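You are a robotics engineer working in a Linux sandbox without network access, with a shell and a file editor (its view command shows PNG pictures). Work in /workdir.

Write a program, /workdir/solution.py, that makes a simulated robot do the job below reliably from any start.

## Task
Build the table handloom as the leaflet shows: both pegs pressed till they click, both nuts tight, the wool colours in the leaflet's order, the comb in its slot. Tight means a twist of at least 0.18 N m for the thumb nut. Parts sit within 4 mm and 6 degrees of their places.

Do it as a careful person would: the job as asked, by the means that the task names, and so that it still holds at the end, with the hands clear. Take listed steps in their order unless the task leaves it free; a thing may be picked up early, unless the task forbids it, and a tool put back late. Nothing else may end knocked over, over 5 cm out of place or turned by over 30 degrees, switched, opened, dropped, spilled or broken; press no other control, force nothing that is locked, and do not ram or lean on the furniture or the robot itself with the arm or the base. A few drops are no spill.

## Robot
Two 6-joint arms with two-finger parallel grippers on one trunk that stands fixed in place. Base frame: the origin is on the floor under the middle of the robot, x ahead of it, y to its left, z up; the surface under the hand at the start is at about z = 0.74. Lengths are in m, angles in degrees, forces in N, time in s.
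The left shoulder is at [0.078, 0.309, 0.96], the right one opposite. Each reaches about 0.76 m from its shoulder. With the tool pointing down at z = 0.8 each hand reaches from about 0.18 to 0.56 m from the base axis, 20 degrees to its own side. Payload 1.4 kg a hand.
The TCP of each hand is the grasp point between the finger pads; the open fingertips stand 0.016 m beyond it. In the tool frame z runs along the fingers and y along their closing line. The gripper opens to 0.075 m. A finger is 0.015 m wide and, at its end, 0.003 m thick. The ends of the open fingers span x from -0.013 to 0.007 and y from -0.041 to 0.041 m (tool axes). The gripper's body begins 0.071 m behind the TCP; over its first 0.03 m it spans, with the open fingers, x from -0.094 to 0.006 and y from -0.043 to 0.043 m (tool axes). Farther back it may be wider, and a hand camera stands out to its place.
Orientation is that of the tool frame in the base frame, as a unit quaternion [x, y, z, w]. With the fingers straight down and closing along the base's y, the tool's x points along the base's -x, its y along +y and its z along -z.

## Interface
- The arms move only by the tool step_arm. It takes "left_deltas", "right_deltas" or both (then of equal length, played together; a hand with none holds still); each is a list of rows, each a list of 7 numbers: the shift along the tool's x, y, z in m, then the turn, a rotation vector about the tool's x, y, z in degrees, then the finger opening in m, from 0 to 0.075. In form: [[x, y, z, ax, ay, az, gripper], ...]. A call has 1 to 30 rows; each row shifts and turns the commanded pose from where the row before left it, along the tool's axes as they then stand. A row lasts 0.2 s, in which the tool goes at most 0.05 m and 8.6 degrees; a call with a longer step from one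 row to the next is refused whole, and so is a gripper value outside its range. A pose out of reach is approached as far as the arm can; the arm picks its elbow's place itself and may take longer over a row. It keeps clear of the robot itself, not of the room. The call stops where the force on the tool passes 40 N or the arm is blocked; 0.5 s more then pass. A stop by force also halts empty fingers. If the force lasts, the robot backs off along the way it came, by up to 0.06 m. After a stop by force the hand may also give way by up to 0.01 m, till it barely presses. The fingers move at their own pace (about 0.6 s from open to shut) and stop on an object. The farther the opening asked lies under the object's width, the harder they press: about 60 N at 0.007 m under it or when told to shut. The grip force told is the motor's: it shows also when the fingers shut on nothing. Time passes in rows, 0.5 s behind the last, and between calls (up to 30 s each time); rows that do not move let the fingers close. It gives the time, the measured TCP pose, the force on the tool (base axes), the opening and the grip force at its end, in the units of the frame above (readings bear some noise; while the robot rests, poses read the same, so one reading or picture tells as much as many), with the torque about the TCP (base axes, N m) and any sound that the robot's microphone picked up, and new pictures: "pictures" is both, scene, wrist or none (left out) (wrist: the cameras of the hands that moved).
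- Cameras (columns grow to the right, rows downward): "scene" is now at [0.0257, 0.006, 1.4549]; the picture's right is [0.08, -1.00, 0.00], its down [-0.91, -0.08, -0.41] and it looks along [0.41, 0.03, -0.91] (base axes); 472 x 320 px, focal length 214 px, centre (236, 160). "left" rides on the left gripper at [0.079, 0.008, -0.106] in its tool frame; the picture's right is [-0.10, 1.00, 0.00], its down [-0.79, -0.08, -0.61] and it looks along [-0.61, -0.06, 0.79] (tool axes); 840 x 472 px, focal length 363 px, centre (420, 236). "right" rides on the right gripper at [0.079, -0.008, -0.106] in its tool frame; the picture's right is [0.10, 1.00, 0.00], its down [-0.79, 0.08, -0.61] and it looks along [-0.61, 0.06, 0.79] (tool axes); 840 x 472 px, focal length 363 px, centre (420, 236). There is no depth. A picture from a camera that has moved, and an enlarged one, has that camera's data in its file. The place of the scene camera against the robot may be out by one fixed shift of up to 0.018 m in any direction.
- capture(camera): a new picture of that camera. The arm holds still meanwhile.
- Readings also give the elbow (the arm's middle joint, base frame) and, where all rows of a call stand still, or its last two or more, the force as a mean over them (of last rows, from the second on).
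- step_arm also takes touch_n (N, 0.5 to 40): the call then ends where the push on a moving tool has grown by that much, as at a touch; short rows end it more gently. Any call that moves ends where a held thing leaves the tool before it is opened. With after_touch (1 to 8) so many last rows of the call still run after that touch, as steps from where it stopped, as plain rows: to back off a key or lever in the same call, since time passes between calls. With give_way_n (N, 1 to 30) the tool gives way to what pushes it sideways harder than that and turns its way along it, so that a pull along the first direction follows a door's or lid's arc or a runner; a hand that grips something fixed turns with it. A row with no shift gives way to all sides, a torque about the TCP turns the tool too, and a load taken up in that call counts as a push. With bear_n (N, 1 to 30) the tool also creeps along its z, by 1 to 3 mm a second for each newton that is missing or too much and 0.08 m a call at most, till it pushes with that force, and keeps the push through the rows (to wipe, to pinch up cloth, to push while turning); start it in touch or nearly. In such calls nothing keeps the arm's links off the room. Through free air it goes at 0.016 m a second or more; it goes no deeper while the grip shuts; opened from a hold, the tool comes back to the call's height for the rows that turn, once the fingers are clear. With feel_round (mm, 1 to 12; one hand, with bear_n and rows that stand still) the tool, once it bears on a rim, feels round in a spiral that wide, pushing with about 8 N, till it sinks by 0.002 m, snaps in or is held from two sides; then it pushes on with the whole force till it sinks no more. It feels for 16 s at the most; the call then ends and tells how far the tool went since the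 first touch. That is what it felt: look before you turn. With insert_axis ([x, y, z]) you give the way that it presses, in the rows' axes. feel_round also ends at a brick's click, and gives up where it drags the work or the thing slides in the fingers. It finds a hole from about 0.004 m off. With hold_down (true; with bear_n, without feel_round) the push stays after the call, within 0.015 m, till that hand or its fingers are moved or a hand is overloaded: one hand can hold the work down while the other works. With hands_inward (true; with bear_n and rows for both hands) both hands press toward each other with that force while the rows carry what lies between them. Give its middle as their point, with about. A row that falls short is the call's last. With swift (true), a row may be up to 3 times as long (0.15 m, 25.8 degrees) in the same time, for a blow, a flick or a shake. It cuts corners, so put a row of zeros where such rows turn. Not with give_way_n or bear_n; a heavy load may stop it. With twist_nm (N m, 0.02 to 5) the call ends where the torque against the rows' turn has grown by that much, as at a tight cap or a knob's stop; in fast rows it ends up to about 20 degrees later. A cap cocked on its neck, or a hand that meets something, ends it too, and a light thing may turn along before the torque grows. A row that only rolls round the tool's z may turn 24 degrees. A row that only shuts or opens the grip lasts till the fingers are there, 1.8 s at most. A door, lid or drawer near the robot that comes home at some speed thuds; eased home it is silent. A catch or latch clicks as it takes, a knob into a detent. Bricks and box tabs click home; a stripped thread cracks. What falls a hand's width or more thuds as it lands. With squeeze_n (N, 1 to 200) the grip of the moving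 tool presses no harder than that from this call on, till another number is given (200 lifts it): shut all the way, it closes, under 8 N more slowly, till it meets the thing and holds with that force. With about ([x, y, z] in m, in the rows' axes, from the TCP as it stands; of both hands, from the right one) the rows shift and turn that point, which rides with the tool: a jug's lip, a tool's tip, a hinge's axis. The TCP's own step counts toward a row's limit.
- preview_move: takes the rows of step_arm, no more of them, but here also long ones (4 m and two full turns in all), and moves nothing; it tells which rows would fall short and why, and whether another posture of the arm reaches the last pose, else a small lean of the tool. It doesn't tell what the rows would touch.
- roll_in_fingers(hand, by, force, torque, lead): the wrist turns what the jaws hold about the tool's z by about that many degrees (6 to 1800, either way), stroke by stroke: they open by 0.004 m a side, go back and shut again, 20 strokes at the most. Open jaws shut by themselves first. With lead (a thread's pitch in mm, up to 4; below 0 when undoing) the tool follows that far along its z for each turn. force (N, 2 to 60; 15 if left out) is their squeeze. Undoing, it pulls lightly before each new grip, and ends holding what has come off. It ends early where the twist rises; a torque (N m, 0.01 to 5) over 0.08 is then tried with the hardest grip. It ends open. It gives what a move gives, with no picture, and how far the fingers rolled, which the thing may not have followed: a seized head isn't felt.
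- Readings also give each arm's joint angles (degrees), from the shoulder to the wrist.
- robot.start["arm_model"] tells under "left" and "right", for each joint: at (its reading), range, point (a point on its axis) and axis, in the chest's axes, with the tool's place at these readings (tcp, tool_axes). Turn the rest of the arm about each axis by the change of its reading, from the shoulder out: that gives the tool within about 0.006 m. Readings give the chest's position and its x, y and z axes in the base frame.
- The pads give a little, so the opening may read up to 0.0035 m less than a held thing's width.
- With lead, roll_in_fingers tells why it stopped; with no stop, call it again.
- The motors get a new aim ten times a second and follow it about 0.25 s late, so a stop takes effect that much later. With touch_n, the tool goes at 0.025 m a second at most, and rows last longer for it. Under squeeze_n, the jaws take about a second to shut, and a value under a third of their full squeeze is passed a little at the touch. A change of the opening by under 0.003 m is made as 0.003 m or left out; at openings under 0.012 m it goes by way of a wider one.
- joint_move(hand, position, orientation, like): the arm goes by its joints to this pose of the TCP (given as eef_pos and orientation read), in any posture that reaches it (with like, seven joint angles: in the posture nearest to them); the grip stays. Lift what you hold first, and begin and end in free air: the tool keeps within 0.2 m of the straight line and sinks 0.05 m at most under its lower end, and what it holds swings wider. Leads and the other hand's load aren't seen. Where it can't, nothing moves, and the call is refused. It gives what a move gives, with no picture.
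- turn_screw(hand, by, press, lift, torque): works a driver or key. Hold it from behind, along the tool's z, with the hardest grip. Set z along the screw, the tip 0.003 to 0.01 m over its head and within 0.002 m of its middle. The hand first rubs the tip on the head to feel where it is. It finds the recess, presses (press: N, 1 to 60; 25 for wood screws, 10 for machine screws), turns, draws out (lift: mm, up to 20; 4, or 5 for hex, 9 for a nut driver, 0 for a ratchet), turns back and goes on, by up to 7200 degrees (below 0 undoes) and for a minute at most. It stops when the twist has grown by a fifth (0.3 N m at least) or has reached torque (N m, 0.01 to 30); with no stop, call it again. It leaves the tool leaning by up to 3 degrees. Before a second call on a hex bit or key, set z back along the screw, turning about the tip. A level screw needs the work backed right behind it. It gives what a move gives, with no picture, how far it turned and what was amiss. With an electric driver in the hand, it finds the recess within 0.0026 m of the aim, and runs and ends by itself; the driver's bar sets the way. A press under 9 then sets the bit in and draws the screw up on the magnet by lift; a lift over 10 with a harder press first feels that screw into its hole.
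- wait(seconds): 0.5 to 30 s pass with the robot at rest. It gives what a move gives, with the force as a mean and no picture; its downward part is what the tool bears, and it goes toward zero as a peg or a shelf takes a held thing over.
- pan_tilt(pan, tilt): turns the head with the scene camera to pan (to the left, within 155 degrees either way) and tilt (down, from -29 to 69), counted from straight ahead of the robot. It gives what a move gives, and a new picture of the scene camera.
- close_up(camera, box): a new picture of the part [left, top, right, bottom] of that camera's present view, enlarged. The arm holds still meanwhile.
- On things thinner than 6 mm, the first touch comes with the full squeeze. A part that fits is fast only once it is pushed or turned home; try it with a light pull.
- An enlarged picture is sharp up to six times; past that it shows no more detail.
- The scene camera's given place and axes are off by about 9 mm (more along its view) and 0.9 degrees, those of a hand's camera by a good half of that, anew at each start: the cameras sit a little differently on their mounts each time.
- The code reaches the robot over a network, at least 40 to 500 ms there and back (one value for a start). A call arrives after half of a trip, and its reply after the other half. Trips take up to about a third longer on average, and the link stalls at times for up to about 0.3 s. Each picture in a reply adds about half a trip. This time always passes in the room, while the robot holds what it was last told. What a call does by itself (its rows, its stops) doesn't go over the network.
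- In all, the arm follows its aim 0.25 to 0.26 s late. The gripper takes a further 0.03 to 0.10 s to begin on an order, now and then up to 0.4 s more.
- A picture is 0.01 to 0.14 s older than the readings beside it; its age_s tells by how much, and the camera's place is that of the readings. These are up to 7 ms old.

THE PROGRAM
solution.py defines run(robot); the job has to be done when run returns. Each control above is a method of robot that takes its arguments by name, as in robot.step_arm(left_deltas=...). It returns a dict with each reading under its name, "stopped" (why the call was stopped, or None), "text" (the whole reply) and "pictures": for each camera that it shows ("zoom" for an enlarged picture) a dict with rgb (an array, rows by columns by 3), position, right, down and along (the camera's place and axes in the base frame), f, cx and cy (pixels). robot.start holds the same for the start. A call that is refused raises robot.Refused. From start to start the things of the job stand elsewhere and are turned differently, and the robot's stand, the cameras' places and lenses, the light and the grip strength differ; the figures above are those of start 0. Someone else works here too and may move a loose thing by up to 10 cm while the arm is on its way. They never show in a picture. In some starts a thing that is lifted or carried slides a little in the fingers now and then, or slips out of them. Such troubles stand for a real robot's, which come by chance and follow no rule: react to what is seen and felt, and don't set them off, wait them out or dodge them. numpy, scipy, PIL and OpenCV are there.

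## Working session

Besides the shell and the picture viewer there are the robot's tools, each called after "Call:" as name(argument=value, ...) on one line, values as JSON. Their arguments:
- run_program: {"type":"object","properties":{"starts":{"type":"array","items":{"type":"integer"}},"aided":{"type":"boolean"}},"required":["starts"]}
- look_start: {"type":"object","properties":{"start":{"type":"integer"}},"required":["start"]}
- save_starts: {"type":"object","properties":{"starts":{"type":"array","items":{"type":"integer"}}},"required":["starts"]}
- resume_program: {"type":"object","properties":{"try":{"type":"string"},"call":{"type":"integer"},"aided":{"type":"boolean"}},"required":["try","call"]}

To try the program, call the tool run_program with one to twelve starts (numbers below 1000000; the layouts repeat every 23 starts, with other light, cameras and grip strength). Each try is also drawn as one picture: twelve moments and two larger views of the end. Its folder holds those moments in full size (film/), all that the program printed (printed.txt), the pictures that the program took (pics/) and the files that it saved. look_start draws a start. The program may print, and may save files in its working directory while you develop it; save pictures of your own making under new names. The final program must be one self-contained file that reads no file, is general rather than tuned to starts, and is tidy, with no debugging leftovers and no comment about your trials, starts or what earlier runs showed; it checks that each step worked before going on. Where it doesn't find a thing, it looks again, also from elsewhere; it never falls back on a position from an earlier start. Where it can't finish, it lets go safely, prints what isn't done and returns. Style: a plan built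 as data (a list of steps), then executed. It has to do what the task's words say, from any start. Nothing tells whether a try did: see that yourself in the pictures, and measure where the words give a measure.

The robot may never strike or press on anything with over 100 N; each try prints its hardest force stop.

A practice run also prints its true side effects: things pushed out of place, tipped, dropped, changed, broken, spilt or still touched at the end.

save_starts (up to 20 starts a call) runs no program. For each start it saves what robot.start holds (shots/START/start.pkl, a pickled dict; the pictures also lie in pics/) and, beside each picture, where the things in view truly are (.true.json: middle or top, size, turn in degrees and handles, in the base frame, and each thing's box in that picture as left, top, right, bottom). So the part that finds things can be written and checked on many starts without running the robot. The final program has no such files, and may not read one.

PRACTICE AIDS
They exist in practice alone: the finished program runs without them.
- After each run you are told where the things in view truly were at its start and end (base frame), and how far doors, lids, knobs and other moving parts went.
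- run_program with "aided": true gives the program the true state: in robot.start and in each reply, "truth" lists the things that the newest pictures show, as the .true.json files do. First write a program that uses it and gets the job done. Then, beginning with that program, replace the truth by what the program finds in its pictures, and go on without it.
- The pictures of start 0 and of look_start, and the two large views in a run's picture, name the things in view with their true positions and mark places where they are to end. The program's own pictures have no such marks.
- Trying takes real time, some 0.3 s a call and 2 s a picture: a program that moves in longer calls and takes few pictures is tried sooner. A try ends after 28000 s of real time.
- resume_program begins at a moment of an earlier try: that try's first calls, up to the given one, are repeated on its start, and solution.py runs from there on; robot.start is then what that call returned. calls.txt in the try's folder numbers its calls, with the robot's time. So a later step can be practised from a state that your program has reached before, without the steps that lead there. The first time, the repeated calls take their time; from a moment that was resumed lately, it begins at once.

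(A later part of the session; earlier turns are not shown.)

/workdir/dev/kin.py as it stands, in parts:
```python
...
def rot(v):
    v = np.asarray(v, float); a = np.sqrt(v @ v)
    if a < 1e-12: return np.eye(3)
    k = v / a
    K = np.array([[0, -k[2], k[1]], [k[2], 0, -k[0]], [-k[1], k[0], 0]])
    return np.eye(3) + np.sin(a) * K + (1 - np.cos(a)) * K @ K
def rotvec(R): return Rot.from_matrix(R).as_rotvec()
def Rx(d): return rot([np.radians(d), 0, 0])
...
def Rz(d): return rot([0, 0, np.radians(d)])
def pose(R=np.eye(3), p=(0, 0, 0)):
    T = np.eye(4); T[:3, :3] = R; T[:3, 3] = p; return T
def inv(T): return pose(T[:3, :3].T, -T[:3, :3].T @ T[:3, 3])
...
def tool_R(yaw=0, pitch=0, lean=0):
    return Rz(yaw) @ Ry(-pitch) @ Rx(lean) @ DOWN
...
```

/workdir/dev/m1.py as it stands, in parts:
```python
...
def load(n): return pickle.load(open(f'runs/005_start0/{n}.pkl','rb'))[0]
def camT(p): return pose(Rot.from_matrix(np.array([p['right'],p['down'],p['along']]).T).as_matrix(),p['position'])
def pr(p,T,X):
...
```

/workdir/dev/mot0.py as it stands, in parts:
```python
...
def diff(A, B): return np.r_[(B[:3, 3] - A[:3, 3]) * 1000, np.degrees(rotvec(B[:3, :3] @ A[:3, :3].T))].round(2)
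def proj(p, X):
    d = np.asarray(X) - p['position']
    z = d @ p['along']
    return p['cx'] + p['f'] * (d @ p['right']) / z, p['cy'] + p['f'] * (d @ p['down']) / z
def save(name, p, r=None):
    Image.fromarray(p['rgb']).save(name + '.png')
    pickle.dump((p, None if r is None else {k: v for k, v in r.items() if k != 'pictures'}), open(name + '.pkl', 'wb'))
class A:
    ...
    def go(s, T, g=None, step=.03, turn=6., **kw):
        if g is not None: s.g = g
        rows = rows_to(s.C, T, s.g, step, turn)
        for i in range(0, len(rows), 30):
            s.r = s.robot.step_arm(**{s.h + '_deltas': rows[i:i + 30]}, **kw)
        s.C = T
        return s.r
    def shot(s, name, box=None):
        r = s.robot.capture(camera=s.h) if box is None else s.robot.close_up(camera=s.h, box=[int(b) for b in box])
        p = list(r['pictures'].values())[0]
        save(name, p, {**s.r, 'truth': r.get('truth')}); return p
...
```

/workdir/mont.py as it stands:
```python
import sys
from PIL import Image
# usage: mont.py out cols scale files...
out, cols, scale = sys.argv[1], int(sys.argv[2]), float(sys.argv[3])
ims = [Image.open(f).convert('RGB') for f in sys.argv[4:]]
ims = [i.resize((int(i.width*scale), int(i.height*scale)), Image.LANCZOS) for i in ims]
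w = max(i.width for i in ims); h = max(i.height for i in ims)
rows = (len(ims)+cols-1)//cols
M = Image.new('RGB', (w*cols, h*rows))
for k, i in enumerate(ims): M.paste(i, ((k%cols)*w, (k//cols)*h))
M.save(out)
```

```bash
cd /workdir; cat > dev/vis.py <<'EOF'
import cv2
from scipy.spatial import ConvexHull


def unit(v):
    v = np.asarray(v, float)
    return v / np.maximum(np.linalg.norm(v, axis=-1, keepdims=True), 1e-12)


def apply(T, P):
    return np.asarray(P, float) @ T[:3, :3].T + T[:3, 3]


def twist(x):
    return pose(rot(x[3:6]), x[:3])


def untwist(T):
    return np.r_[T[:3, 3], rotvec(T[:3, :3])]


def corners(x, y, z):
    return [(a, b, c) for a in x for b in y for c in z]


class Shape:
    """A rigid part as edge samples (for finding it in pictures) and convex solids (for what it hides)."""

    def __init__(self, step=.003):
        self.step, self.edges, self.cones, self.solids, self.hull = step, np.zeros((0, 12)), [], [], np.zeros((0, 3))

    def line(self, a, b, n1, n2):
        a, b = np.array(a, float), np.array(b, float)
        length = np.linalg.norm(b - a)
        n = int(np.clip(length / self.step, 1, 10 + length / self.step / 3))
        P = a + (b - a) * ((np.arange(n) + .5) / n)[:, None]
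        self.edges = np.vstack([self.edges, np.c_[P, np.tile(np.r_[unit(b - a), n1, n2], (n, 1))]])

    def solid(self, points, edges=True):
        points = np.array(points, float)
        hull = ConvexHull(points)
        planes = hull.equations
        self.solids.append(np.unique(planes.round(6), axis=0))
        self.hull = np.vstack([self.hull, points[hull.vertices]])
        for i, tri in enumerate(hull.simplices if edges else []):
            for k, j in enumerate(hull.neighbors[i]):
                if j > i and planes[i, :3] @ planes[j, :3] < .99:
                    a, b = points[np.delete(tri, k)]
                    self.line(a, b, planes[i, :3], planes[j, :3])
        return self

    def ring(self, T, r, z, side, face, n=None):
        n = n or int(np.clip(2 * np.pi * r / self.step * 1.5, 12, 40))
        a = (np.arange(n) + .5) * 2 * np.pi / n
        out, up = np.c_[np.cos(a), np.sin(a), 0 * a], np.array([0, 0, 1.])
        R = T[:3, :3].T
        normals = [(out * m[0] + up * m[1]) @ R for m in (side, face)]
        self.edges = np.vstack([self.edges, np.c_[apply(T, out * r + up * z), np.cross(up, out) @ R, *normals]])

    def lathe(self, profile, T=np.eye(4), bore=0.):
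        """A turned body; the profile lists (radius, height) from the foot up."""
        prof = np.array(profile, float)
        d = unit(np.diff(prof, axis=0))
        normals = [(0, -1)] + [(b, -a) for a, b in d] + [(0, 1)]
        a = np.arange(12) * np.pi / 6
        for i, (r, z) in enumerate(prof):
            if np.dot(normals[i], normals[i + 1]) < .6:
                self.ring(T, r, z, normals[i], normals[i + 1])
            if i and z > prof[i - 1, 1] + 1e-5:
                self.cones.append((T, *prof[i - 1], r, z))
                self.solid(apply(T, [(q * np.cos(b), q * np.sin(b), h) for q, h in prof[i - 1:i + 1] for b in a]), False)
        if bore:
            self.ring(T, bore, prof[-1, 1], (0, 1), (0, 1))
            self.ring(T, bore, prof[0, 1], (0, -1), (0, -1))
        return self

    def pocket(self, x, y, z):
        c = [(x[0], y[0], z), (x[1], y[0], z), (x[1], y[1], z), (x[0], y[1], z)]
        for i in range(4):
            self.line(c[i - 1], c[i], (0, 0, 1), (0, 0, 1))
        return self

    def hides(self, P, eye, margin):
        """Which of the points are hidden from the eye by this shape, grown by the margin."""
        hidden = np.zeros(len(P), bool)
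        for planes in self.solids:
            start = P @ planes[:, :3].T + planes[:, 3] - margin
            rate = (eye - P) @ planes[:, :3].T
            t = -start / np.where(np.abs(rate) < 1e-12, 1e-12, rate)
            enter = np.maximum(np.where(rate < 0, t, 0).max(1), 0)
            hidden |= enter < np.minimum(np.where(rate >= 0, t, 1).min(1), 1)
        return hidden

    def outline(self, eye):
        """Points, directions and an is-silhouette flag of the edges that an eye at this place sees."""
        E = self.edges
        sight = unit(eye - E[:, :3])
        a, b = (sight * E[:, 6:9]).sum(1), (sight * E[:, 9:12]).sum(1)
        keep = np.maximum(a, b) > .1
        P, D, S = [E[keep, :3]], [E[keep, 3:6]], [(np.minimum(a, b) < 0)[keep]]
        for T, r0, z0, r1, z1 in self.cones:
            e = apply(inv(T), eye)
            c = (r0 + (r1 - r0) / (z1 - z0) * (e[2] - z0)) / max(np.hypot(e[0], e[1]), 1e-9)
            if abs(c) < .98:
                n = int(np.clip((z1 - z0) / self.step * 1.3, 1, 12))
                s = ((np.arange(n) + .5) / n)[:, None]
                for b in np.arctan2(e[1], e[0]) + np.arccos(c) * np.array([-1, 1]):
                    p0, p1 = apply(T, [(r * np.cos(b), r * np.sin(b), z) for r, z in ((r0, z0), (r1, z1))])
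                    P.append(p0 + (p1 - p0) * s)
                    D.append(np.tile(unit(p1 - p0), (n, 1)))
                    S.append(np.ones(n, bool))
        P, D, S = np.vstack(P), np.vstack(D), np.concatenate(S)
        seen = ~self.hides(P, eye, -.0003)
        return P[seen], D[seen], S[seen]


class View:
    """One picture with its camera."""

    def __init__(self, picture):
        self.rgb = picture['rgb']
        axes = np.array([picture[k] for k in ('right', 'down', 'along')], float).T
        self.T = pose(Rot.from_matrix(axes).as_matrix(), picture['position'])
        self.f, self.c = picture['f'], np.array([picture['cx'], picture['cy']]) - .5
        self.size = np.array(self.rgb.shape[1::-1])
        self.cache = {}

    def pixel(self, P):
        P = np.asarray(P)
        return self.c + self.f * P[..., :2] / np.maximum(P[..., 2:], .005)

    def inside(self, uv, border=3):
        return ((uv > border) & (uv < self.size - 1 - border)).all(-1)

    def tones(self, blur):
        """Brightness and two colour ratios, all logarithmic, so that shade changes only the first."""
        if blur not in self.cache:
            g = np.log(cv2.GaussianBlur(self.rgb.astype(np.float32), (0, 0), blur) + 14)
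            r, gr, b = g[..., 0], g[..., 1], g[..., 2]
            self.cache[blur] = np.dstack([(r + gr + b) / 3, 2. * (r - b), 3. * (gr - (r + b) / 2)])
        return self.cache[blur]

    def sample(self, image, uv):
        flat = uv.reshape(-1, uv.shape[-2], 2).astype(np.float32)
        out = [cv2.remap(image, flat[i:i + 30000], None, cv2.INTER_LINEAR, borderMode=cv2.BORDER_REPLICATE)
               for i in range(0, len(flat), 30000)]
        return np.concatenate(out).reshape(*uv.shape[:-1], -1)

    def edge_normals(self, P, D):
        d = D[..., :2] - P[..., :2] * D[..., 2:] / P[..., 2:]
        return unit(d[..., ::-1] * [1, -1])

    def find_edges(self, uv, normal, reach):
        """Offset along each normal to the likeliest edge in the picture, and that edge's strength."""
        step = max(.5, reach / 12)
        s = np.arange(-int(reach / step) - 2, int(reach / step) + 3) * step
        along = normal[:, ::-1] * [1, -1]
        line = uv[:, None] + s[None, :, None] * normal[:, None]
        image = self.tones(.8 if reach < 9 else 1.5)
        prof = sum(self.sample(image, line + k * along[:, None]) for k in (-2, -1, 0, 1, 2)) / 5
        g = np.linalg.norm(prof[:, 2:] - prof[:, :-2], axis=2) / (2 * step)
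        s = s[2:-2]
        mid, lo, hi = g[:, 1:-1], g[:, :-2], g[:, 2:]
        merit = (mid >= lo) * (mid > hi) * mid / (mid + .06) * np.exp(-1.2 * (s / reach) ** 2)
        i, k = np.arange(len(uv)), merit.argmax(1)
        m, a, b = mid[i, k], lo[i, k], hi[i, k]
        offset = s[k] + step * np.clip(.5 * (b - a) / np.maximum(2 * m - a - b, 1e-9), -.5, .5)
        return offset, np.where(merit[i, k] > 0, m, 0)


def draw(view, items, name=None, scale=1, img=None):
    img = cv2.resize(view.rgb, None, fx=scale, fy=scale, interpolation=cv2.INTER_CUBIC) if img is None else img
    for shape, T, *col in items:
        P, D, S = shape.outline(inv(T)[:3, 3])
        P, D = apply(T, P), D @ T[:3, :3].T
        uv = view.pixel(P); t = view.edge_normals(P, D)[:, ::-1] * [1, -1]
        for p, d in zip((uv + .5) * scale - .5, t):
            if np.abs(p).max() < 1e4:
                cv2.line(img, tuple(((p - 1.5 * d) * 16).astype(int)), tuple(((p + 1.5 * d) * 16).astype(int)), col[0] if col else (255, 0, 255), 1, cv2.LINE_AA, 4)
    if name: cv2.imwrite(name, img[..., ::-1])
    return img
EOF
cat > dev/geo.py <<'EOF'
G = dict(base_h=.032, mort_x=.035, mort_w=.0155, mort_t=.0085, slot_x=-.062, slot_w=.0235, slot_t=.006, pin_x=-.062, pin_y=.085, pin_r=.004,
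         post=.165, stud=.191, stud_r=.003, ch_l=.005, ch_w=.0018, hook0=.040, pitch=.045, shelf=.008, hook_x=.041, lip_x=.032, lip_h=.012, lip_c=.003, blk_x=.021, blk_h=.008, hook_t=.008, post_w=.015,
         rail_h=.016, rail_w=.009, rail_pin=.003, rail_bore=.0033, rail_pitch=.027, eye=.015,
         beam_l=.100, beam_r=.0115, rod_r=.008, jr=.005, rod_l=.100,
         bob_r=.0115, bob_w=.011, bob_f=.0025, bob_bore=.0034, nut_r=.0143, nut_bore=.003, nut_h=.018,
         peg_r=.011, peg_a=.02, peg_b=.028, peg_n=.007, peg_c=.036, peg_d=.041, peg_e=.045, peg_k=.011,
         teeth=.026, back=.036, comb_w=.022, comb_t=.005, hand_w=.009, comb_l=.085, teeth_t=.004, teeth_w=.021)
def make(G):
    g = type('g', (), G)
    M = {}
    s = Shape(.004).solid(corners((-.078, .078), (-.132, .132), (0, g.base_h)))
    s.step = .002
    for k in (-1, 1):
        s.pocket((g.mort_x - g.mort_w, g.mort_x + g.mort_w), (k * .11 - g.mort_t, k * .11 + g.mort_t), g.base_h)
        s.lathe([(g.pin_r, g.base_h), (g.pin_r, .054)], pose(p=(g.pin_x, k * g.pin_y, 0)))
    s.pocket((g.slot_x - g.slot_t, g.slot_x + g.slot_t), (-g.slot_w, g.slot_w), g.base_h)
    M['base'] = s
    w = g.post_w
    s = Shape().solid(corners((-w, w), (-.008, .008), (g.ch_l, g.post)) + corners((-w + g.ch_w, w - g.ch_w), (-.008 + g.ch_w, .008 - g.ch_w), (0,)))
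    s.lathe([(g.stud_r, g.post), (g.stud_r, g.stud)])
    t = (-g.hook_t, g.hook_t)
    for k in range(3):
        z = g.hook0 + k * g.pitch + g.shelf
        s.solid(corners((-g.hook_x, -w), t, (z - g.shelf, z)))
        s.solid(corners((-g.blk_x, -w), t, (z, z + g.blk_h)))
        s.solid(corners((-g.hook_x, -g.lip_x), t, (z, z + g.lip_h - g.lip_c)) + corners((-g.hook_x, -g.lip_x - g.lip_c), t, (z + g.lip_h,)))
    M['upright'] = s
    s = Shape().solid(corners((-g.rail_w, g.rail_w), (-.099, .099), (0, g.rail_h)))
    for k in (-1, 1): s.lathe([(g.eye, 0), (g.eye, g.rail_h)], pose(p=(0, k * .11, 0)), g.rail_bore)
    for k in range(6): s.lathe([(g.rail_pin, g.rail_h), (g.rail_pin, .04)], pose(p=(0, (k - 2.5) * g.rail_pitch, 0)))
    M['rail'] = s
    for n, r, l in (('beam', g.beam_r, g.beam_l), ('heddle', g.rod_r, g.rod_l)):
        a = (np.arange(8) + .5) * np.pi / 4; R = r / np.cos(np.pi / 8)
        s = Shape().solid([(R * np.cos(b), y, R * np.sin(b)) for b in a for y in (-l, l)])
        for k in (-1, 1): s.lathe([(g.jr, l), (g.jr, .126)], pose(Rx(90 * k)))
        M[n] = s
    M['bobbin'] = Shape(.002).lathe([(g.bob_r, 0), (g.bob_r, g.bob_f), (g.bob_w, g.bob_f), (g.bob_w, .036 - g.bob_f), (g.bob_r, .036 - g.bob_f), (g.bob_r, .036)], bore=g.bob_bore)
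    M['nut'] = Shape(.002).lathe([(g.nut_r, 0), (g.nut_r, g.nut_h)], bore=g.nut_bore)
    M['peg'] = Shape(.002).lathe([(g.peg_r, 0), (g.peg_r, g.peg_a), (g.peg_n, g.peg_b), (g.peg_n, g.peg_c), (g.peg_k, g.peg_d), (g.peg_k, g.peg_e), (.006, .0485)])
    s = Shape(.002).solid(corners((-g.teeth_t, g.teeth_t), (-g.teeth_w, g.teeth_w), (0, g.teeth)))
    s.solid(corners((-g.comb_t, g.comb_t), (-g.comb_w, g.comb_w), (g.teeth, g.back)))
    s.solid(corners((-g.hand_w, g.hand_w), (-g.hand_w, g.hand_w), (g.back, g.comb_l)))
    M['comb'] = s
    return M
EOF
cat > dev/m2.py <<'EOF'
import sys
for f in ('kin','vis','geo'): exec(open(f'/workdir/dev/{f}.py').read())
import pickle
np.set_printoptions(precision=2,suppress=True,linewidth=150)
def load(n): return View(pickle.load(open(f'runs/005_start0/{n}.pkl','rb'))[0])
M=make(G)
LIE=np.array([[0,0,1],[1,0,0],[0,1,0.]])  # upright: z->X, x->Y, y->Z
def at(yaw,p,R=np.eye(3),o=(0,0,0)): return pose(Rz(yaw),p)@pose(R,o)
W={'base':at(-9,[.548,.055,.74]),
 'upright1':at(-7,[.537,.377,.754],LIE,(-.096,.013,0)),'upright2':at(-7,[.547,.465,.754],LIE,(-.096,.013,0)),
 'rail':at(-97,[.489,.286,.746]),'nut1':at(0,[.369,.496,.746]),'nut2':at(0,[.4187,.490,.746]),
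 'comb':at(-7,[.371,.392,.755],np.array([[0,1,0],[0,0,-1],[-1,0,0.]]),(0,.0425,0)),
 'beam1':at(-91,[.501,-.165,.7575]),'heddle':at(-91,[.501,-.212,.754]),'beam2':at(-91,[.5,-.258,.7575]),
 'peg1':at(0,[.364,-.31,.746]),'peg2':at(0,[.363,-.37,.746])}
for i,p in enumerate([(.604,-.314),(.444,-.311),(.523,-.373),(.603,-.374),(.443,-.372),(.524,-.312)]): W[f'bobbin{i}']=at(0,[*p,.746])
kind=lambda n:n.rstrip('0123456789')
if __name__=='__main__':
  for n in sys.argv[1:]:
    v=load(n); draw(v,[(M[kind(k)],inv(v.T)@T) for k,T in W.items()],f'v/o_{n}.png')
EOF
python3 dev/m2.py l0 l1 l2 l5 r0 r2; python3 mont.py v/a.png 2 1 v/o_{l0,l1,l2,l5,r0,r2}.png
```

```text
(no output)
```

View /workdir/v/a.png

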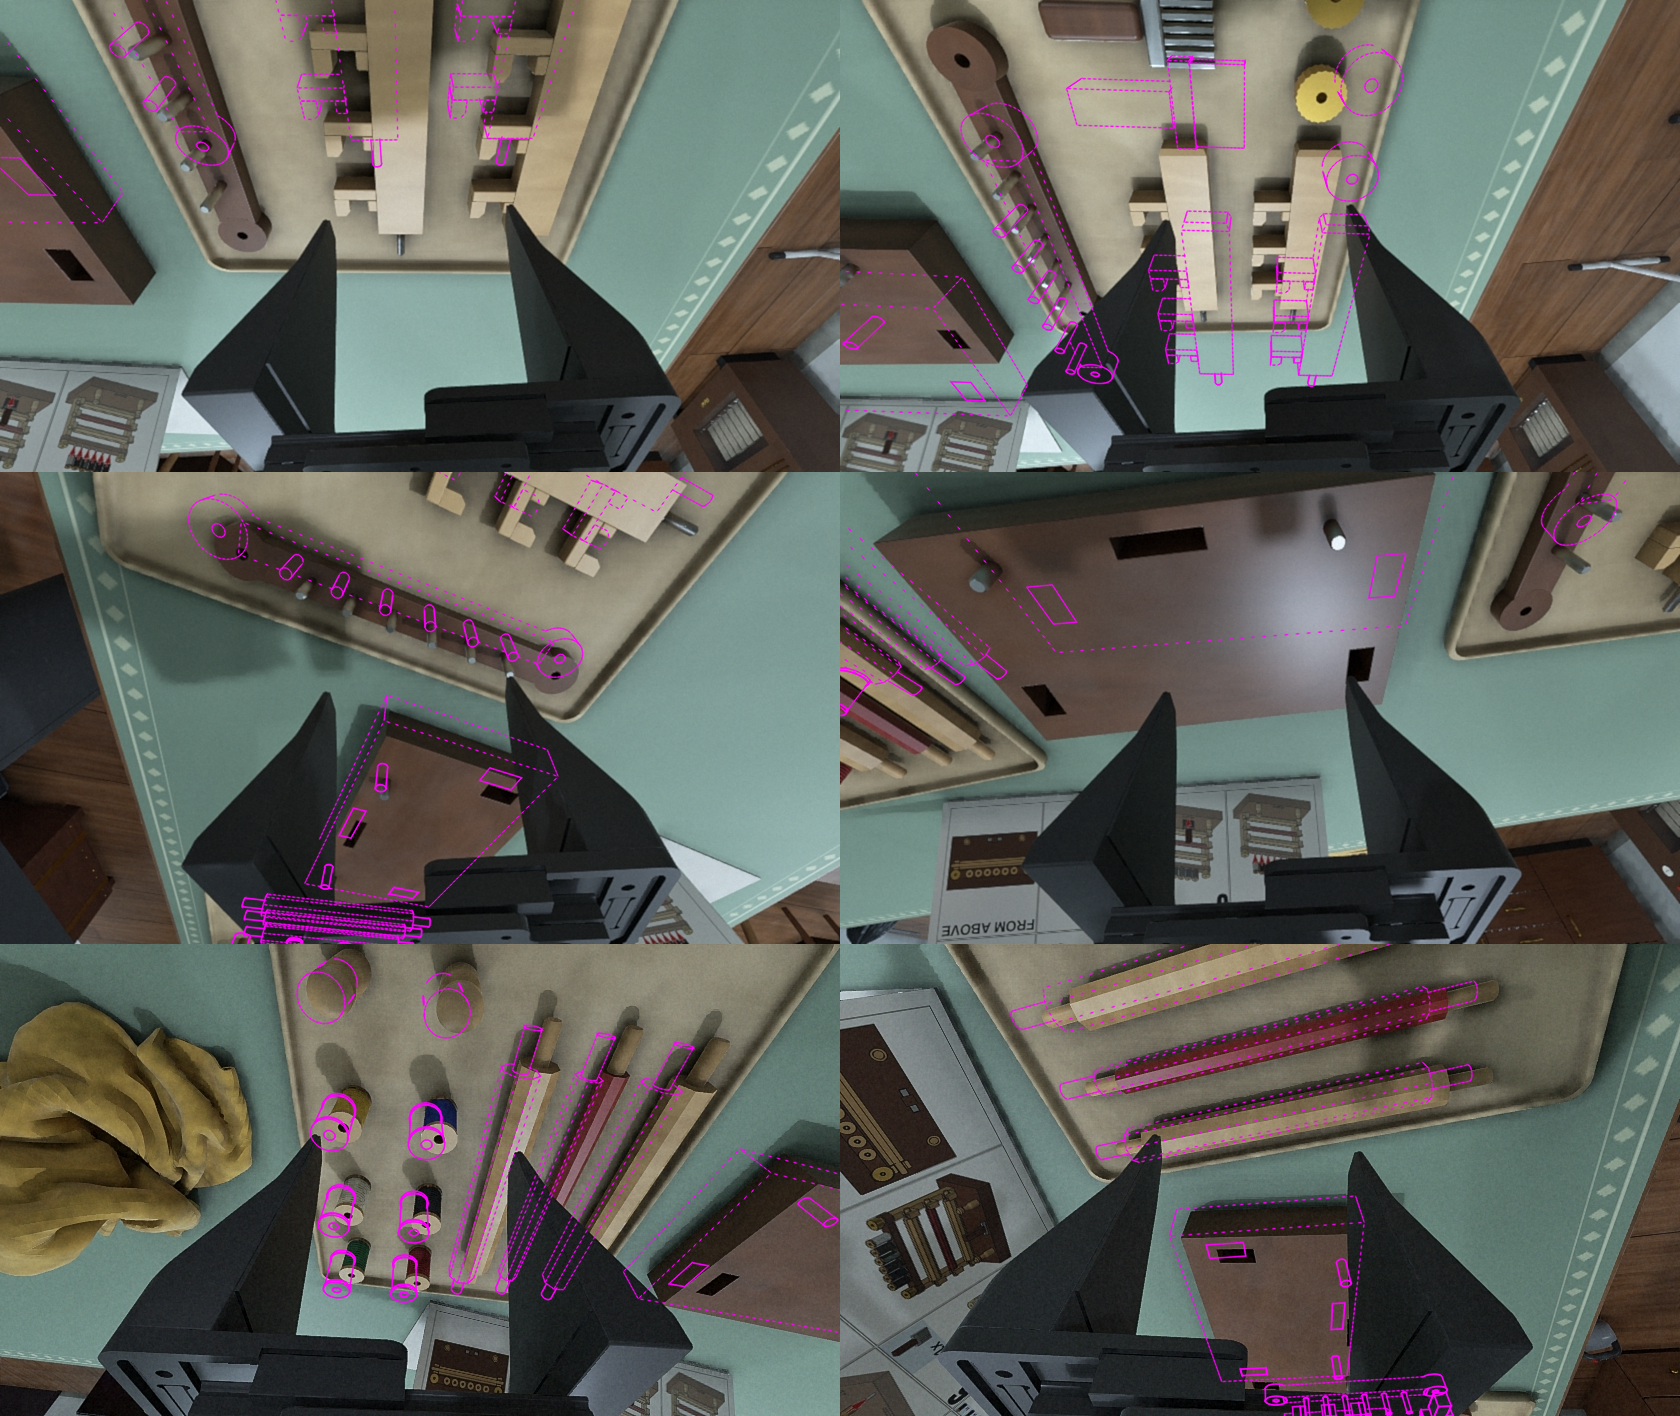

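```bash
cd /workdir; cat runs/005_start0/calls.txt | sed -n 8,24p; python3 - <<'EOF'
import pickle,numpy as np
np.set_printoptions(precision=3,suppress=True,linewidth=150)
for n in ['l0','l0z','l1','l1z','l2','l5','r0','r2']:
    p,r=pickle.load(open(f'runs/005_start0/{n}.pkl','rb'))
    h='left' if n[0]=='l' else 'right'
    print(n,p['position'],p['along'],p['age_s'],r[h+'_eef_pos'],r[h+'_joint angles'],r['stopped'],r[h+'_ft_force'])
    if n in('l0','l1'): print(r['text'][:200]); print([(t['name'],t['box']) for t in r['truth'] if 'box' in t])
EOF
```

```text
8 4.0 s close_up
9 7.3 s step_arm
10 7.5 s capture
11 8.1 s close_up
12 10.4 s step_arm
13 10.6 s capture
14 11.1 s close_up
15 12.4 s step_arm
16 15.5 s step_arm
17 15.7 s capture
18 16.3 s close_up
19 18.3 s step_arm
20 18.7 s capture
21 19.3 s close_up
22 24.5 s step_arm
23 24.8 s capture
24 25.3 s close_up
l0 [0.469 0.414 0.96 ] [ 0.768 -0.042 -0.639] 0.101 [0.5645, 0.408, 0.869] [-11.5, 70.7, 0.0, 18.0, 80.4, 89.0, -11.2] None [0.0, -0.2, -0.7]
clock: 7.3
left_eef_pos: [0.5645, 0.408, 0.869]
left_orientation: [-0.002, 0.995, 0.01, 0.095]
left_ft_force: [0.0, -0.2, -0.7]
left_torque: [0.06, -0.19, 0.0]
left_gripper_width: 0.0751
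left_grasp_fo
[]
l0z [0.47  0.415 0.953] [ 0.765 -0.042 -0.643] 0.075 [0.5645, 0.408, 0.869] [-11.5, 70.7, 0.0, 18.0, 80.4, 89.0, -11.2] None [0.0, -0.2, -0.7]
l1 [0.316 0.449 0.945] [ 0.606 -0.061 -0.793] 0.082 [0.3925, 0.4384, 0.8391] [-20.3, 35.2, 0.0, 91.2, 54.4, 89.8, -20.0] None [2.9, 1.3, -0.4]
clock: 10.4
left_eef_pos: [0.3925, 0.4384, 0.8391]
left_orientation: [-0.003, 1.0, -0.003, -0.006]
left_ft_force: [2.9, 1.3, -0.4]
left_torque: [-0.01, 0.0, -0.01]
left_gripper_width: 0.0751
left_gras
[]
l1z [0.317 0.449 0.943] [ 0.61  -0.059 -0.79 ] 0.1 [0.3925, 0.4384, 0.8391] [-20.3, 35.2, 0.0, 91.2, 54.4, 89.8, -20.0] None [2.9, 1.3, -0.4]
l2 [0.472 0.37  0.977] [ 0.161 -0.593 -0.789] 0.077 [0.4943, 0.292, 0.872] [6.3, 43.2, 0.0, 69.6, 66.6, 90.0, -63.6] None [-3.0, 0.6, -0.1]
l5 [0.443 0.111 0.971] [ 0.797 -0.187 -0.575] 0.092 [0.5469, 0.0863, 0.8853] [23.7, 68.5, 0.0, 18.6, 77.1, 93.9, 14.7] None [-2.9, 0.2, 0.5]
r0 [ 0.322 -0.328  0.978] [ 0.608  0.064 -0.791] 0.094 [0.4005, -0.3194, 0.8714] [-3.0, 28.5, 0.0, 93.7, 57.8, 89.7, -3.1] None [-2.9, 0.5, 0.2]
r2 [ 0.48  -0.279  0.977] [ 0.15   0.595 -0.79 ] 0.069 [0.4991, -0.2013, 0.8708] [17.0, 50.7, 0.0, 56.7, 72.7, 89.8, -52.9] None [-4.8, -1.8, -0.1]
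```

```bash
cd /workdir; python3 - <<'EOF'
import sys; sys.path.insert(0,'dev')
from m2 import *
out=[]
for n in ['l0','l1','l5']:
    v=load(n); z=load(n+'z')
    s=v.f/z.f
    A=np.array([[s,0,v.c[0]-z.c[0]*s],[0,s,v.c[1]-z.c[1]*s]])
    w=cv2.warpAffine(z.rgb,A,(840,472),flags=cv2.INTER_AREA)
    m=w.sum(2)>0
    img=v.rgb.copy(); img[m]=(img[m]//2+w[m]//2)
    out.append(img)
cv2.imwrite('v/a.png',np.hstack(out[:2])[...,::-1])
EOF
ls runs/005_start0/pics | head -30
```

```text
000_left.json
000_left.png
000_right.json
000_right.png
000_scene.json
000_scene.png
001_scene.json
001_scene.png
002_zoom.json
002_zoom.png
003_zoom.json
003_zoom.png
004_zoom.json
004_zoom.png
005_zoom.json
005_zoom.png
006_zoom.json
006_zoom.png
007_zoom.json
007_zoom.png
008_zoom.json
008_zoom.png
011_left.json
011_left.png
012_zoom.json
012_zoom.png
014_left.json
014_left.png
015_zoom.json
015_zoom.png
```

View /workdir/v/a.png

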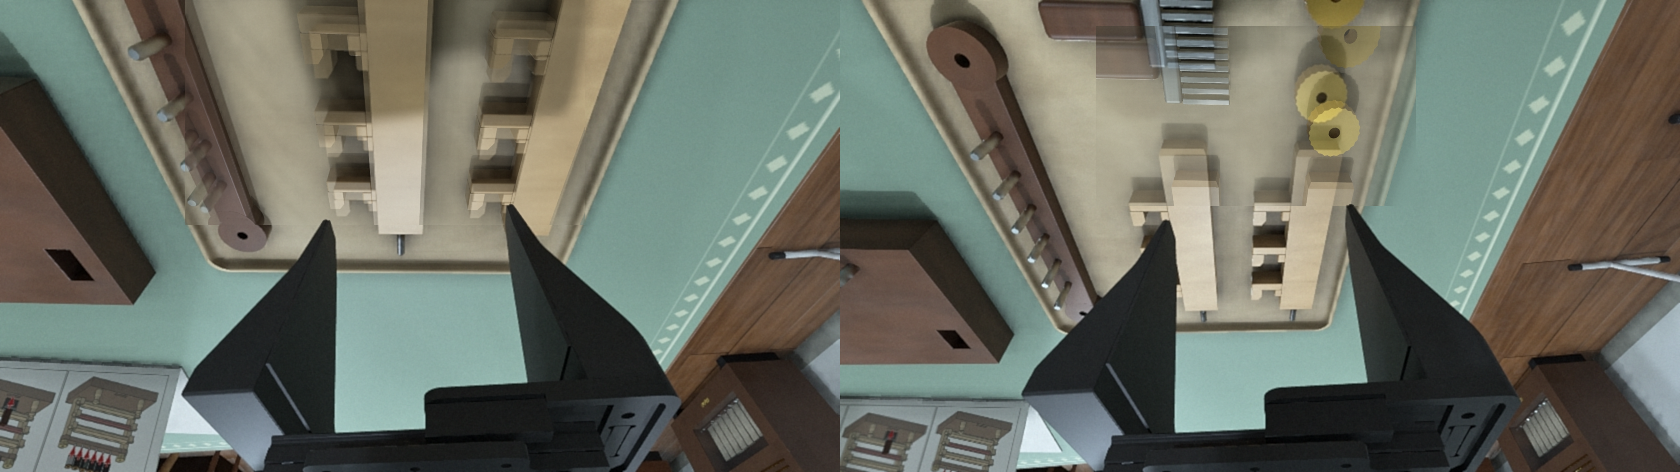

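```bash
cd /workdir; cat > dev/fit.py <<'EOF'
def visible_edges(view, shape, T, blockers):
    """The shape's edges at pose T (camera frame) that lie in the picture and behind none of the blockers."""
    P, D, S = shape.outline(inv(T)[:3, 3])
    keep = np.ones(len(P), bool)
    C = apply(T, P)
    keep &= view.inside(view.pixel(C)) & (C[:, 2] > .02)
    for other, U, margin in blockers:
        if keep.any():
            V = inv(U)
            keep[keep] = ~other.hides(apply(V, C[keep]), V[:3, 3], margin)
    return P[keep], D[keep], S[keep]


def fit(place, x, sights, reaches=(12, 8, 5, 3, 2), blockers=None):
    """Refine the unknowns x (in units of their prior spread) until the shapes' edges meet the pictures' edges.

    place(x) gives, for each sight (view, shape), the shape's pose in that view's camera.
    Returns x, its covariance and, per sight, how many edge points were in view and what share of them matched."""
    x = np.array(x, float)
    for reach in reaches:
        Ts = place(x)
        moved = [place(x + 1e-3 * e) for e in np.eye(len(x))]
        rows, weights, offsets, found = [], [], [], []
        for i, (view, shape) in enumerate(sights):
            T = Ts[i]
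            P, D, S = visible_edges(view, shape, T, blockers(i, Ts) if blockers else [])
            if len(P) < 3:
                found.append((np.zeros(0), np.zeros(0)))
                continue
            C = apply(T, P)
            n = view.edge_normals(C, D @ T[:3, :3].T)
            d, strength = view.find_edges(view.pixel(C), n, reach)
            grad = view.f / C[:, 2:] * np.c_[n, -(n * C[:, :2]).sum(1) / C[:, 2]]
            change = np.array([(m[i] - T)[:3] for m in moved]) * 1e3
            rows.append(np.einsum('pi,kij,pj->pk', grad, change, np.c_[P, np.ones(len(P))], optimize=True))
            w = strength / (strength + .03) * (strength > .008) * np.where(S, 1, .6)
            weights.append(w * min(1, 40 / len(P)))
            offsets.append(d)
            found.append((d, strength))
        if not rows:
            return x, np.eye(len(x)), [(0, 0.)] * len(sights)
        A, w, d = np.vstack(rows), np.concatenate(weights), np.concatenate(offsets)
        dx = np.zeros(len(x))
        for scale in np.array([1, .6, .4, .3]) * reach:
            k = w / (1 + ((d - A @ dx) / scale) ** 2) ** 2 / (.5 + .15 * reach) ** 2
            H = A.T @ (A * k[:, None]) + np.eye(len(x))
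            dx = np.linalg.solve(H, A.T @ (k * d) - x)
        x = x + dx
    quality = [(len(d), float(np.mean((np.abs(d) < 1.2) & (s > .015))) if len(d) else 0.) for d, s in found]
    return x, np.linalg.inv(H), quality


def edge_scores(view, uv, normal, blur):
    """How well sets of edge points (last but one axis) lie on edges of the picture that run their way."""
    key = ('slopes', blur)
    if key not in view.cache:
        t = view.tones(blur)
        gx, gy = (cv2.Sobel(t, cv2.CV_32F, *d, ksize=3) / 8 for d in ((1, 0), (0, 1)))
        xx, yy, xy = (gx * gx).sum(2), (gy * gy).sum(2), (gx * gy).sum(2)
        power = xx + yy + 1e-12
        weight = np.sqrt(power) / (np.sqrt(power) + .05 / blur) / power
        view.cache[key] = np.dstack([(xx - yy) * weight, 2 * xy * weight])
    m = view.sample(view.cache[key], uv)
    nx, ny = normal[..., 0], normal[..., 1]
    return ((m[..., 0] * (nx * nx - ny * ny) + m[..., 1] * 2 * nx * ny) * view.inside(uv)).mean(-1)
EOF
cat > dev/e3.py <<'EOF'
def run(robot):
    L, R = A(robot, 'left'), A(robot, 'right')
    r = robot.pan_tilt(pan=0, tilt=58); p = r['pictures']['scene']; save('s0', p, r)
    def series(a, name, n):
        for i in range(n):
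            a.r = robot.wait(seconds=.5) if i > 2 else a.r
            a.shot(f'{name}_{i}')
    L.go(pose(tool_R(-10, 10), [.45, .1, .92])); series(L, 'la', 8)
    L.go(pose(tool_R(-10, 10), [.40, .1, .92])); series(L, 'lb', 6)
    L.go(pose(tool_R(-10, 10), [.45, .1, .92]), step=.01); series(L, 'lc', 6)
    L.go(pose(tool_R(0, 0), [.3, .43, .95]))
    R.go(pose(tool_R(10, 10), [.45, 0, .92])); series(R, 'ra', 8)
EOF
cat dev/kin.py dev/mot0.py dev/e3.py > solution.py
```

```text
(no output)
```

Call:
run_program(starts=[0])

```text
start 0: the program ran to its end; ended at 51 s after 50 calls; force stops 0; side effects: none; picture: runs/006_start0/film.png
truly, at the start (base frame, m): loom base middle [0.548, 0.055, 0.767], turned -99.0 degrees; warp beam middle [0.501, -0.165, 0.757], turned -1.0 degrees; red heddle rod middle [0.501, -0.212, 0.754], turned -1.0 degrees; warp beam middle [0.5, -0.258, 0.757], turned -1.0 degrees; loom upright middle [0.547, 0.465, 0.754], turned -93.0 degrees; loom upright middle [0.537, 0.377, 0.754], turned -93.0 degrees; bobbin rail middle [0.489, 0.286, 0.766], turned -7.0 degrees; red wool bobbin middle [0.604, -0.314, 0.764], turned -91.0 degrees; blue wool bobbin middle [0.444, -0.311, 0.764], turned -91.0 degrees; cream wool bobbin middle [0.523, -0.373, 0.764], turned -91.0 degrees; green wool bobbin middle [0.603, -0.374, 0.764], turned -91.0 degrees; yellow wool bobbin middle [0.443, -0.372, 0.764], turned -91.0 degrees; black wool bobbin middle [0.524, -0.312, 0.764], turned -91.0 degrees; small beating comb middle [0.371, 0.392, 0.755], turned 173.0 degrees; warping peg middle [0.364, -0.31, 0.77], turned -91.0 degrees; thumb nut middle [0.369, 0.496, 0.755], turned -97.0 degrees
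truly, at the end (base frame, m): loom base middle [0.548, 0.055, 0.767], turned -99.0 degrees; warp beam middle [0.501, -0.165, 0.757], turned -1.0 degrees; red heddle rod middle [0.501, -0.212, 0.754], turned -1.0 degrees; warp beam middle [0.5, -0.258, 0.757], turned -1.0 degrees; loom upright middle [0.547, 0.465, 0.754], turned -93.0 degrees; loom upright middle [0.537, 0.377, 0.754], turned -93.0 degrees; bobbin rail middle [0.489, 0.286, 0.766], turned -7.0 degrees; red wool bobbin middle [0.604, -0.314, 0.764], turned -91.0 degrees; cream wool bobbin middle [0.523, -0.373, 0.764], turned -91.0 degrees; green wool bobbin middle [0.603, -0.374, 0.764], turned -91.0 degrees; black wool bobbin middle [0.524, -0.312, 0.764], turned -91.0 degrees; small beating comb middle [0.371, 0.392, 0.755], turned 173.0 degrees; thumb nut middle [0.369, 0.496, 0.755], turned -97.0 degrees; thumb nut middle [0.418, 0.49, 0.755], turned -97.0 degrees; left loom tray middle [0.481, 0.388, 0.747], turned -97.0 degrees; right loom tray middle [0.49, -0.275, 0.747], turned -91.0 degrees
```

```bash
cd /workdir; cat > dev/m3.py <<'EOF'
import sys; sys.path.insert(0,'/workdir/dev')
from m2 import *
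exec(open('/workdir/dev/fit.py').read())
import time
def loadr(run,n):
    p,r=pickle.load(open(f'/workdir/runs/{run}/{n}.pkl','rb')); return View(p),r
def coarse(view, items, span=120, K=4):
    Cs=[];Ds=[]
    for shape,T in items:
        P,D,S=shape.outline(inv(T)[:3,3]); Cs.append(apply(T,P)); Ds.append(D@T[:3,:3].T)
    C=np.vstack(Cs);D=np.vstack(Ds)
    k=(C[:,2]>.03)&view.inside(view.pixel(C),-span/2); C,D=C[k],D[k]
    st=max(1,len(C)//250); C,D=C[::st],D[::st]
    res=[]
    a=np.arange(-span,span+1,4)/view.f
    for roll in (-4,-2,0,2,4):
      for dz in (-.012,0,.012):
        for mode in (0,1):
          R=Rz(roll); C1=C@R.T+[0,0,dz]; n=view.edge_normals(C1,D@R.T)
          g=np.array([(u,v,0) for u in a for v in a])
          if mode==0:
            Rs=Rot.from_rotvec(np.c_[-g[:,1],g[:,0],g[:,2]]).as_matrix(); Q=np.einsum('kij,pj->kpi',Rs,C1)
          else:
            z=np.median(C[:,2]); Q=C1[None]+g[:,None]*z
          s=edge_scores(view,view.pixel(Q),n[None],2.5); j=s.argmax()
          res.append((s[j],(pose(Rs[j]) if mode==0 else pose(p=g[j]*z))@pose(R,[0,0,dz])))
    res.sort(key=lambda t:-t[0]); return [r[1] for r in res[:K]]
SIG=np.array([.02]*3+[.1]*3)
def campose(view,names,T0=None,span=120,W=W,M=M):
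    items=[(M[kind(k)],inv(view.T)@W[k]) for k in names]
    best=None
    for X in ([T0] if T0 is not None else coarse(view,items,span)):
        place=lambda x:[twist(x*SIG)@X@T for _,T in items]
        x,cov,q=fit(place,np.zeros(6),[(view,s) for s,_ in items],(20,14,10,6,4,2,2))
        sc=sum(a*b for a,b in q)/max(1,sum(a for a,b in q))
        if best is None or sc>best[0]: best=(sc,twist(x*SIG)@X)
    return best[0],view.T@inv(best[1]),best[1]
if __name__=='__main__':
  X=None
  for s,n in (('la',8),('lb',6),('lc',6),('ra',8)):
    X=None
    for i in range(n):
        v,r=loadr('006_start0',f'{s}_{i}')
        sc,T,X=campose(v,['base'],None if i<3 else X)
        D=T@inv(v.T)
        print(s,i,r['clock'],f'{sc:.2f}','read',v.T[:3,3]*1000,'err mm',(T[:3,3]-v.T[:3,3])*1000,'deg',np.degrees(rotvec(D[:3,:3])))
        if i==n-1: draw(v,[(M['base'],inv(T)@W['base'])],f'v/o_{s}.png')
EOF
time python3 dev/m3.py; python3 mont.py v/a.png 2 1 v/o_{la,ra}.png; cat runs/006_start0/calls.txt | head -18
```

```text
la 0 4.7 0.68 read [ 355.5  127.5 1011.2] err mm [-8.75  5.05  4.38] deg [ 2.55  1.66 -0.01]
la 1 4.7 0.67 read [ 355.5  127.5 1011.3] err mm [-8.44  4.46  4.95] deg [2.64 1.76 0.04]
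la 2 4.7 0.67 read [ 355.5  127.5 1011.3] err mm [-8.54  4.4   4.97] deg [2.65 1.75 0.05]
la 3 7.7 0.69 read [ 355.5  127.5 1011.3] err mm [-8.48  4.74  4.74] deg [2.6  1.74 0.02]
la 4 9.5 0.68 read [ 355.5  127.5 1011.3] err mm [-8.6   4.35  4.85] deg [2.66 1.73 0.04]
la 5 11.3 0.68 read [ 355.5  127.5 1011.3] err mm [-8.54  4.47  4.77] deg [2.63 1.73 0.04]
la 6 13.1 0.68 read [ 355.6  127.4 1011.3] err mm [-8.45  4.53  4.92] deg [2.64 1.77 0.02]
la 7 14.9 0.68 read [ 355.6  127.4 1011.3] err mm [-8.61  4.42  4.82] deg [2.66 1.73 0.02]
lb 0 16.6 0.73 read [ 305.9  127.3 1008.4] err mm [-7.7   7.    5.16] deg [ 2.56  1.66 -0.04]
lb 1 16.6 0.76 read [ 305.9  127.3 1008.4] err mm [-7.56  7.69  4.93] deg [ 2.46  1.65 -0.12]
lb 2 16.6 0.76 read [ 305.9  127.3 1008.4] err mm [-8.06  2.96  7.52] deg [3.14 1.86 0.4 ]
lb 3 19.7 0.72 read [ 305.9  127.3 1008.4] err mm [-7.87  4.52  6.23] deg [2.9  1.75 0.2 ]
lb 4 21.5 0.72 read [ 305.9  127.3 1008.4] err mm [-7.82  5.02  5.74] deg [2.81 1.71 0.13]
lb 5 23.3 0.73 read [ 305.8  127.3 1008.4] err mm [-7.78  4.94  5.98] deg [2.83 1.74 0.16]
lc 0 25.6 0.68 read [ 354.6  125.4 1011.7] err mm [-9.26  2.85  5.08] deg [ 2.81  1.7  -0.07]
lc 1 25.6 0.70 read [ 354.7  125.4 1011.8] err mm [-9.24  2.79  5.15] deg [ 2.82  1.73 -0.06]
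lc 2 25.6 0.70 read [ 354.7  125.4 1011.8] err mm [-9.2  3.3  4.8] deg [ 2.75  1.7  -0.11]
lc 3 28.6 0.69 read [ 354.7  125.4 1011.8] err mm [-9.23  3.1   4.98] deg [ 2.79  1.71 -0.08]
lc 4 30.4 0.67 read [ 354.7  125.4 1011.8] err mm [-9.28  3.28  4.8 ] deg [ 2.75  1.68 -0.09]
lc 5 32.2 0.68 read [ 354.8  125.4 1011.8] err mm [-9.13  3.72  4.85] deg [ 2.7   1.71 -0.12]
ra 0 40.5 0.74 read [ 355.9  -26.1 1005.9] err mm [-6.04 22.13 -0.07] deg [ 0.53 -8.68 -2.05]
ra 1 40.5 0.75 read [ 357.   -25.  1005.1] err mm [-6.13 22.35 -2.73] deg [ 0.81 -8.98 -2.19]
ra 2 40.5 0.75 read [ 357.   -25.  1004.8] err mm [ -9.43  19.27 -11.53] deg [-1.06 -6.71 -2.01]
ra 3 43.4 0.67 read [ 356.5  -25.4 1003.9] err mm [ 3.38 11.51  1.69] deg [ 0.09 -1.59 -2.71]
ra 4 45.1 0.74 read [ 356.4  -25.4 1004. ] err mm [-10.45  18.61 -14.17] deg [-2.3  -5.21 -1.97]
ra 5 46.9 0.74 read [ 356.4  -25.4 1004.1] err mm [-11.86  18.58 -15.48] deg [-2.22 -5.51 -2.06]
ra 6 48.6 0.76 read [ 356.4  -25.4 1004.2] err mm [-11.93  18.28 -15.82] deg [-2.17 -5.55 -2.04]
ra 7 50.4 0.76 read [ 356.3  -25.4 1004.3] err mm [-11.89  18.12 -15.78] deg [-2.16 -5.56 -2.  ]
1 1.2 s pan_tilt
2 4.7 s step_arm
3 5.0 s capture
4 5.5 s capture
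5 6.1 s capture
6 7.7 s wait
7 7.9 s capture
8 9.5 s wait
9 9.7 s capture
10 11.3 s wait
11 11.5 s capture
12 13.1 s wait
13 13.3 s capture
14 14.9 s wait
15 15.1 s capture
16 16.6 s step_arm
17 16.8 s capture
18 17.4 s capture
real	0m49.660s
user	0m47.850s
sys	0m2.567s
```

View /workdir/v/a.png

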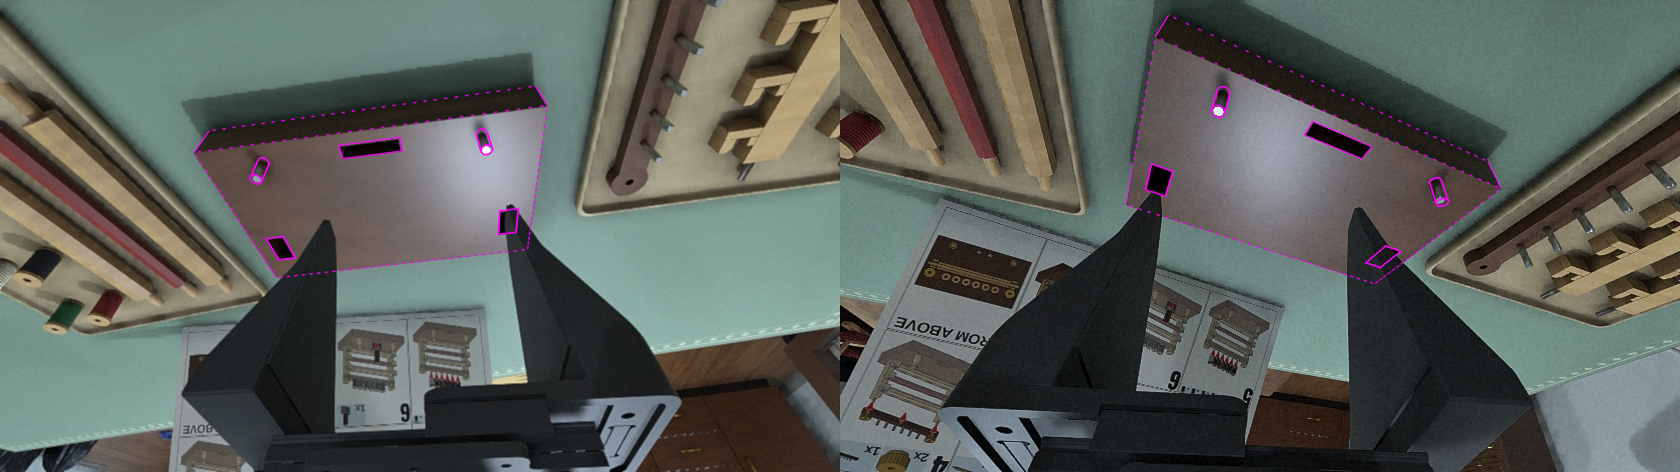

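```bash
cd /workdir; cat > dev/e4.py <<'EOF'
def run(robot):
    L, R = A(robot, 'left'), A(robot, 'right')
    r = robot.pan_tilt(pan=0, tilt=58); p = r['pictures']['scene']; save('s0', p, r)
    for a, k in ((L, 1), (R, -1)):
        n = a.h[0]
        a.go(pose(tool_R(0, 0), [.3, k * .43, .95]))
    for a, k in ((L, 1), (R, -1)):
        n = a.h[0]
        i = 0
        for yaw, pitch, lean, p in [(-20,15,0,(.42,.1,.9)), (0,30,0,(.42,.1,.9)), (-20,30,0,(.47,.05,.86)), (-45,30,0,(.48,.1,.86)), (-45,10,0,(.45,.13,.86)), (-80,10,0,(.48,.17,.88)), (-20,0,0,(.38,.1,.88)), (20,20,0,(.42,0,.88)), (-20,20,20,(.42,.1,.88)), (-20,20,-20,(.42,.1,.88)), (-20,45,0,(.42,.1,.86)), (-20,30,0,(.35,.1,.98))]:
            a.go(pose(tool_R(k * yaw, pitch, k * lean), [p[0], k * p[1] + .02, p[2]])); a.shot(f'{n}{i}'); i += 1
        a.go(pose(tool_R(0, 20), [.42, k * .1, .9]))
        for g in (.075, .05, .025, .0):
            a.go(a.C, g); a.r = robot.wait(seconds=.6); a.shot(f'{n}f{int(g*1000)}')
        a.go(pose(tool_R(0, 0), [.3, k * .43, .95]), .075)
    # look at the left gripper from the right camera, and the head
    L.go(pose(tool_R(0, 20), [.40, .06, .86]), .05)
    R.go(pose(tool_R(80, 35), [.38, -.12, .90]))
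    R.shot('side'); L.shot('side_l')
    p = robot.capture(camera='scene')['pictures']['scene']; u, v = proj(p, [.36, .06, .92])
    r = robot.close_up(camera='scene', box=[int(u - 70), int(v - 47), int(u + 70), int(v + 47)]); save('head', r['pictures']['zoom'], L.r)
EOF
cat dev/kin.py dev/mot0.py dev/e4.py > solution.py
```

```text
(no output)
```

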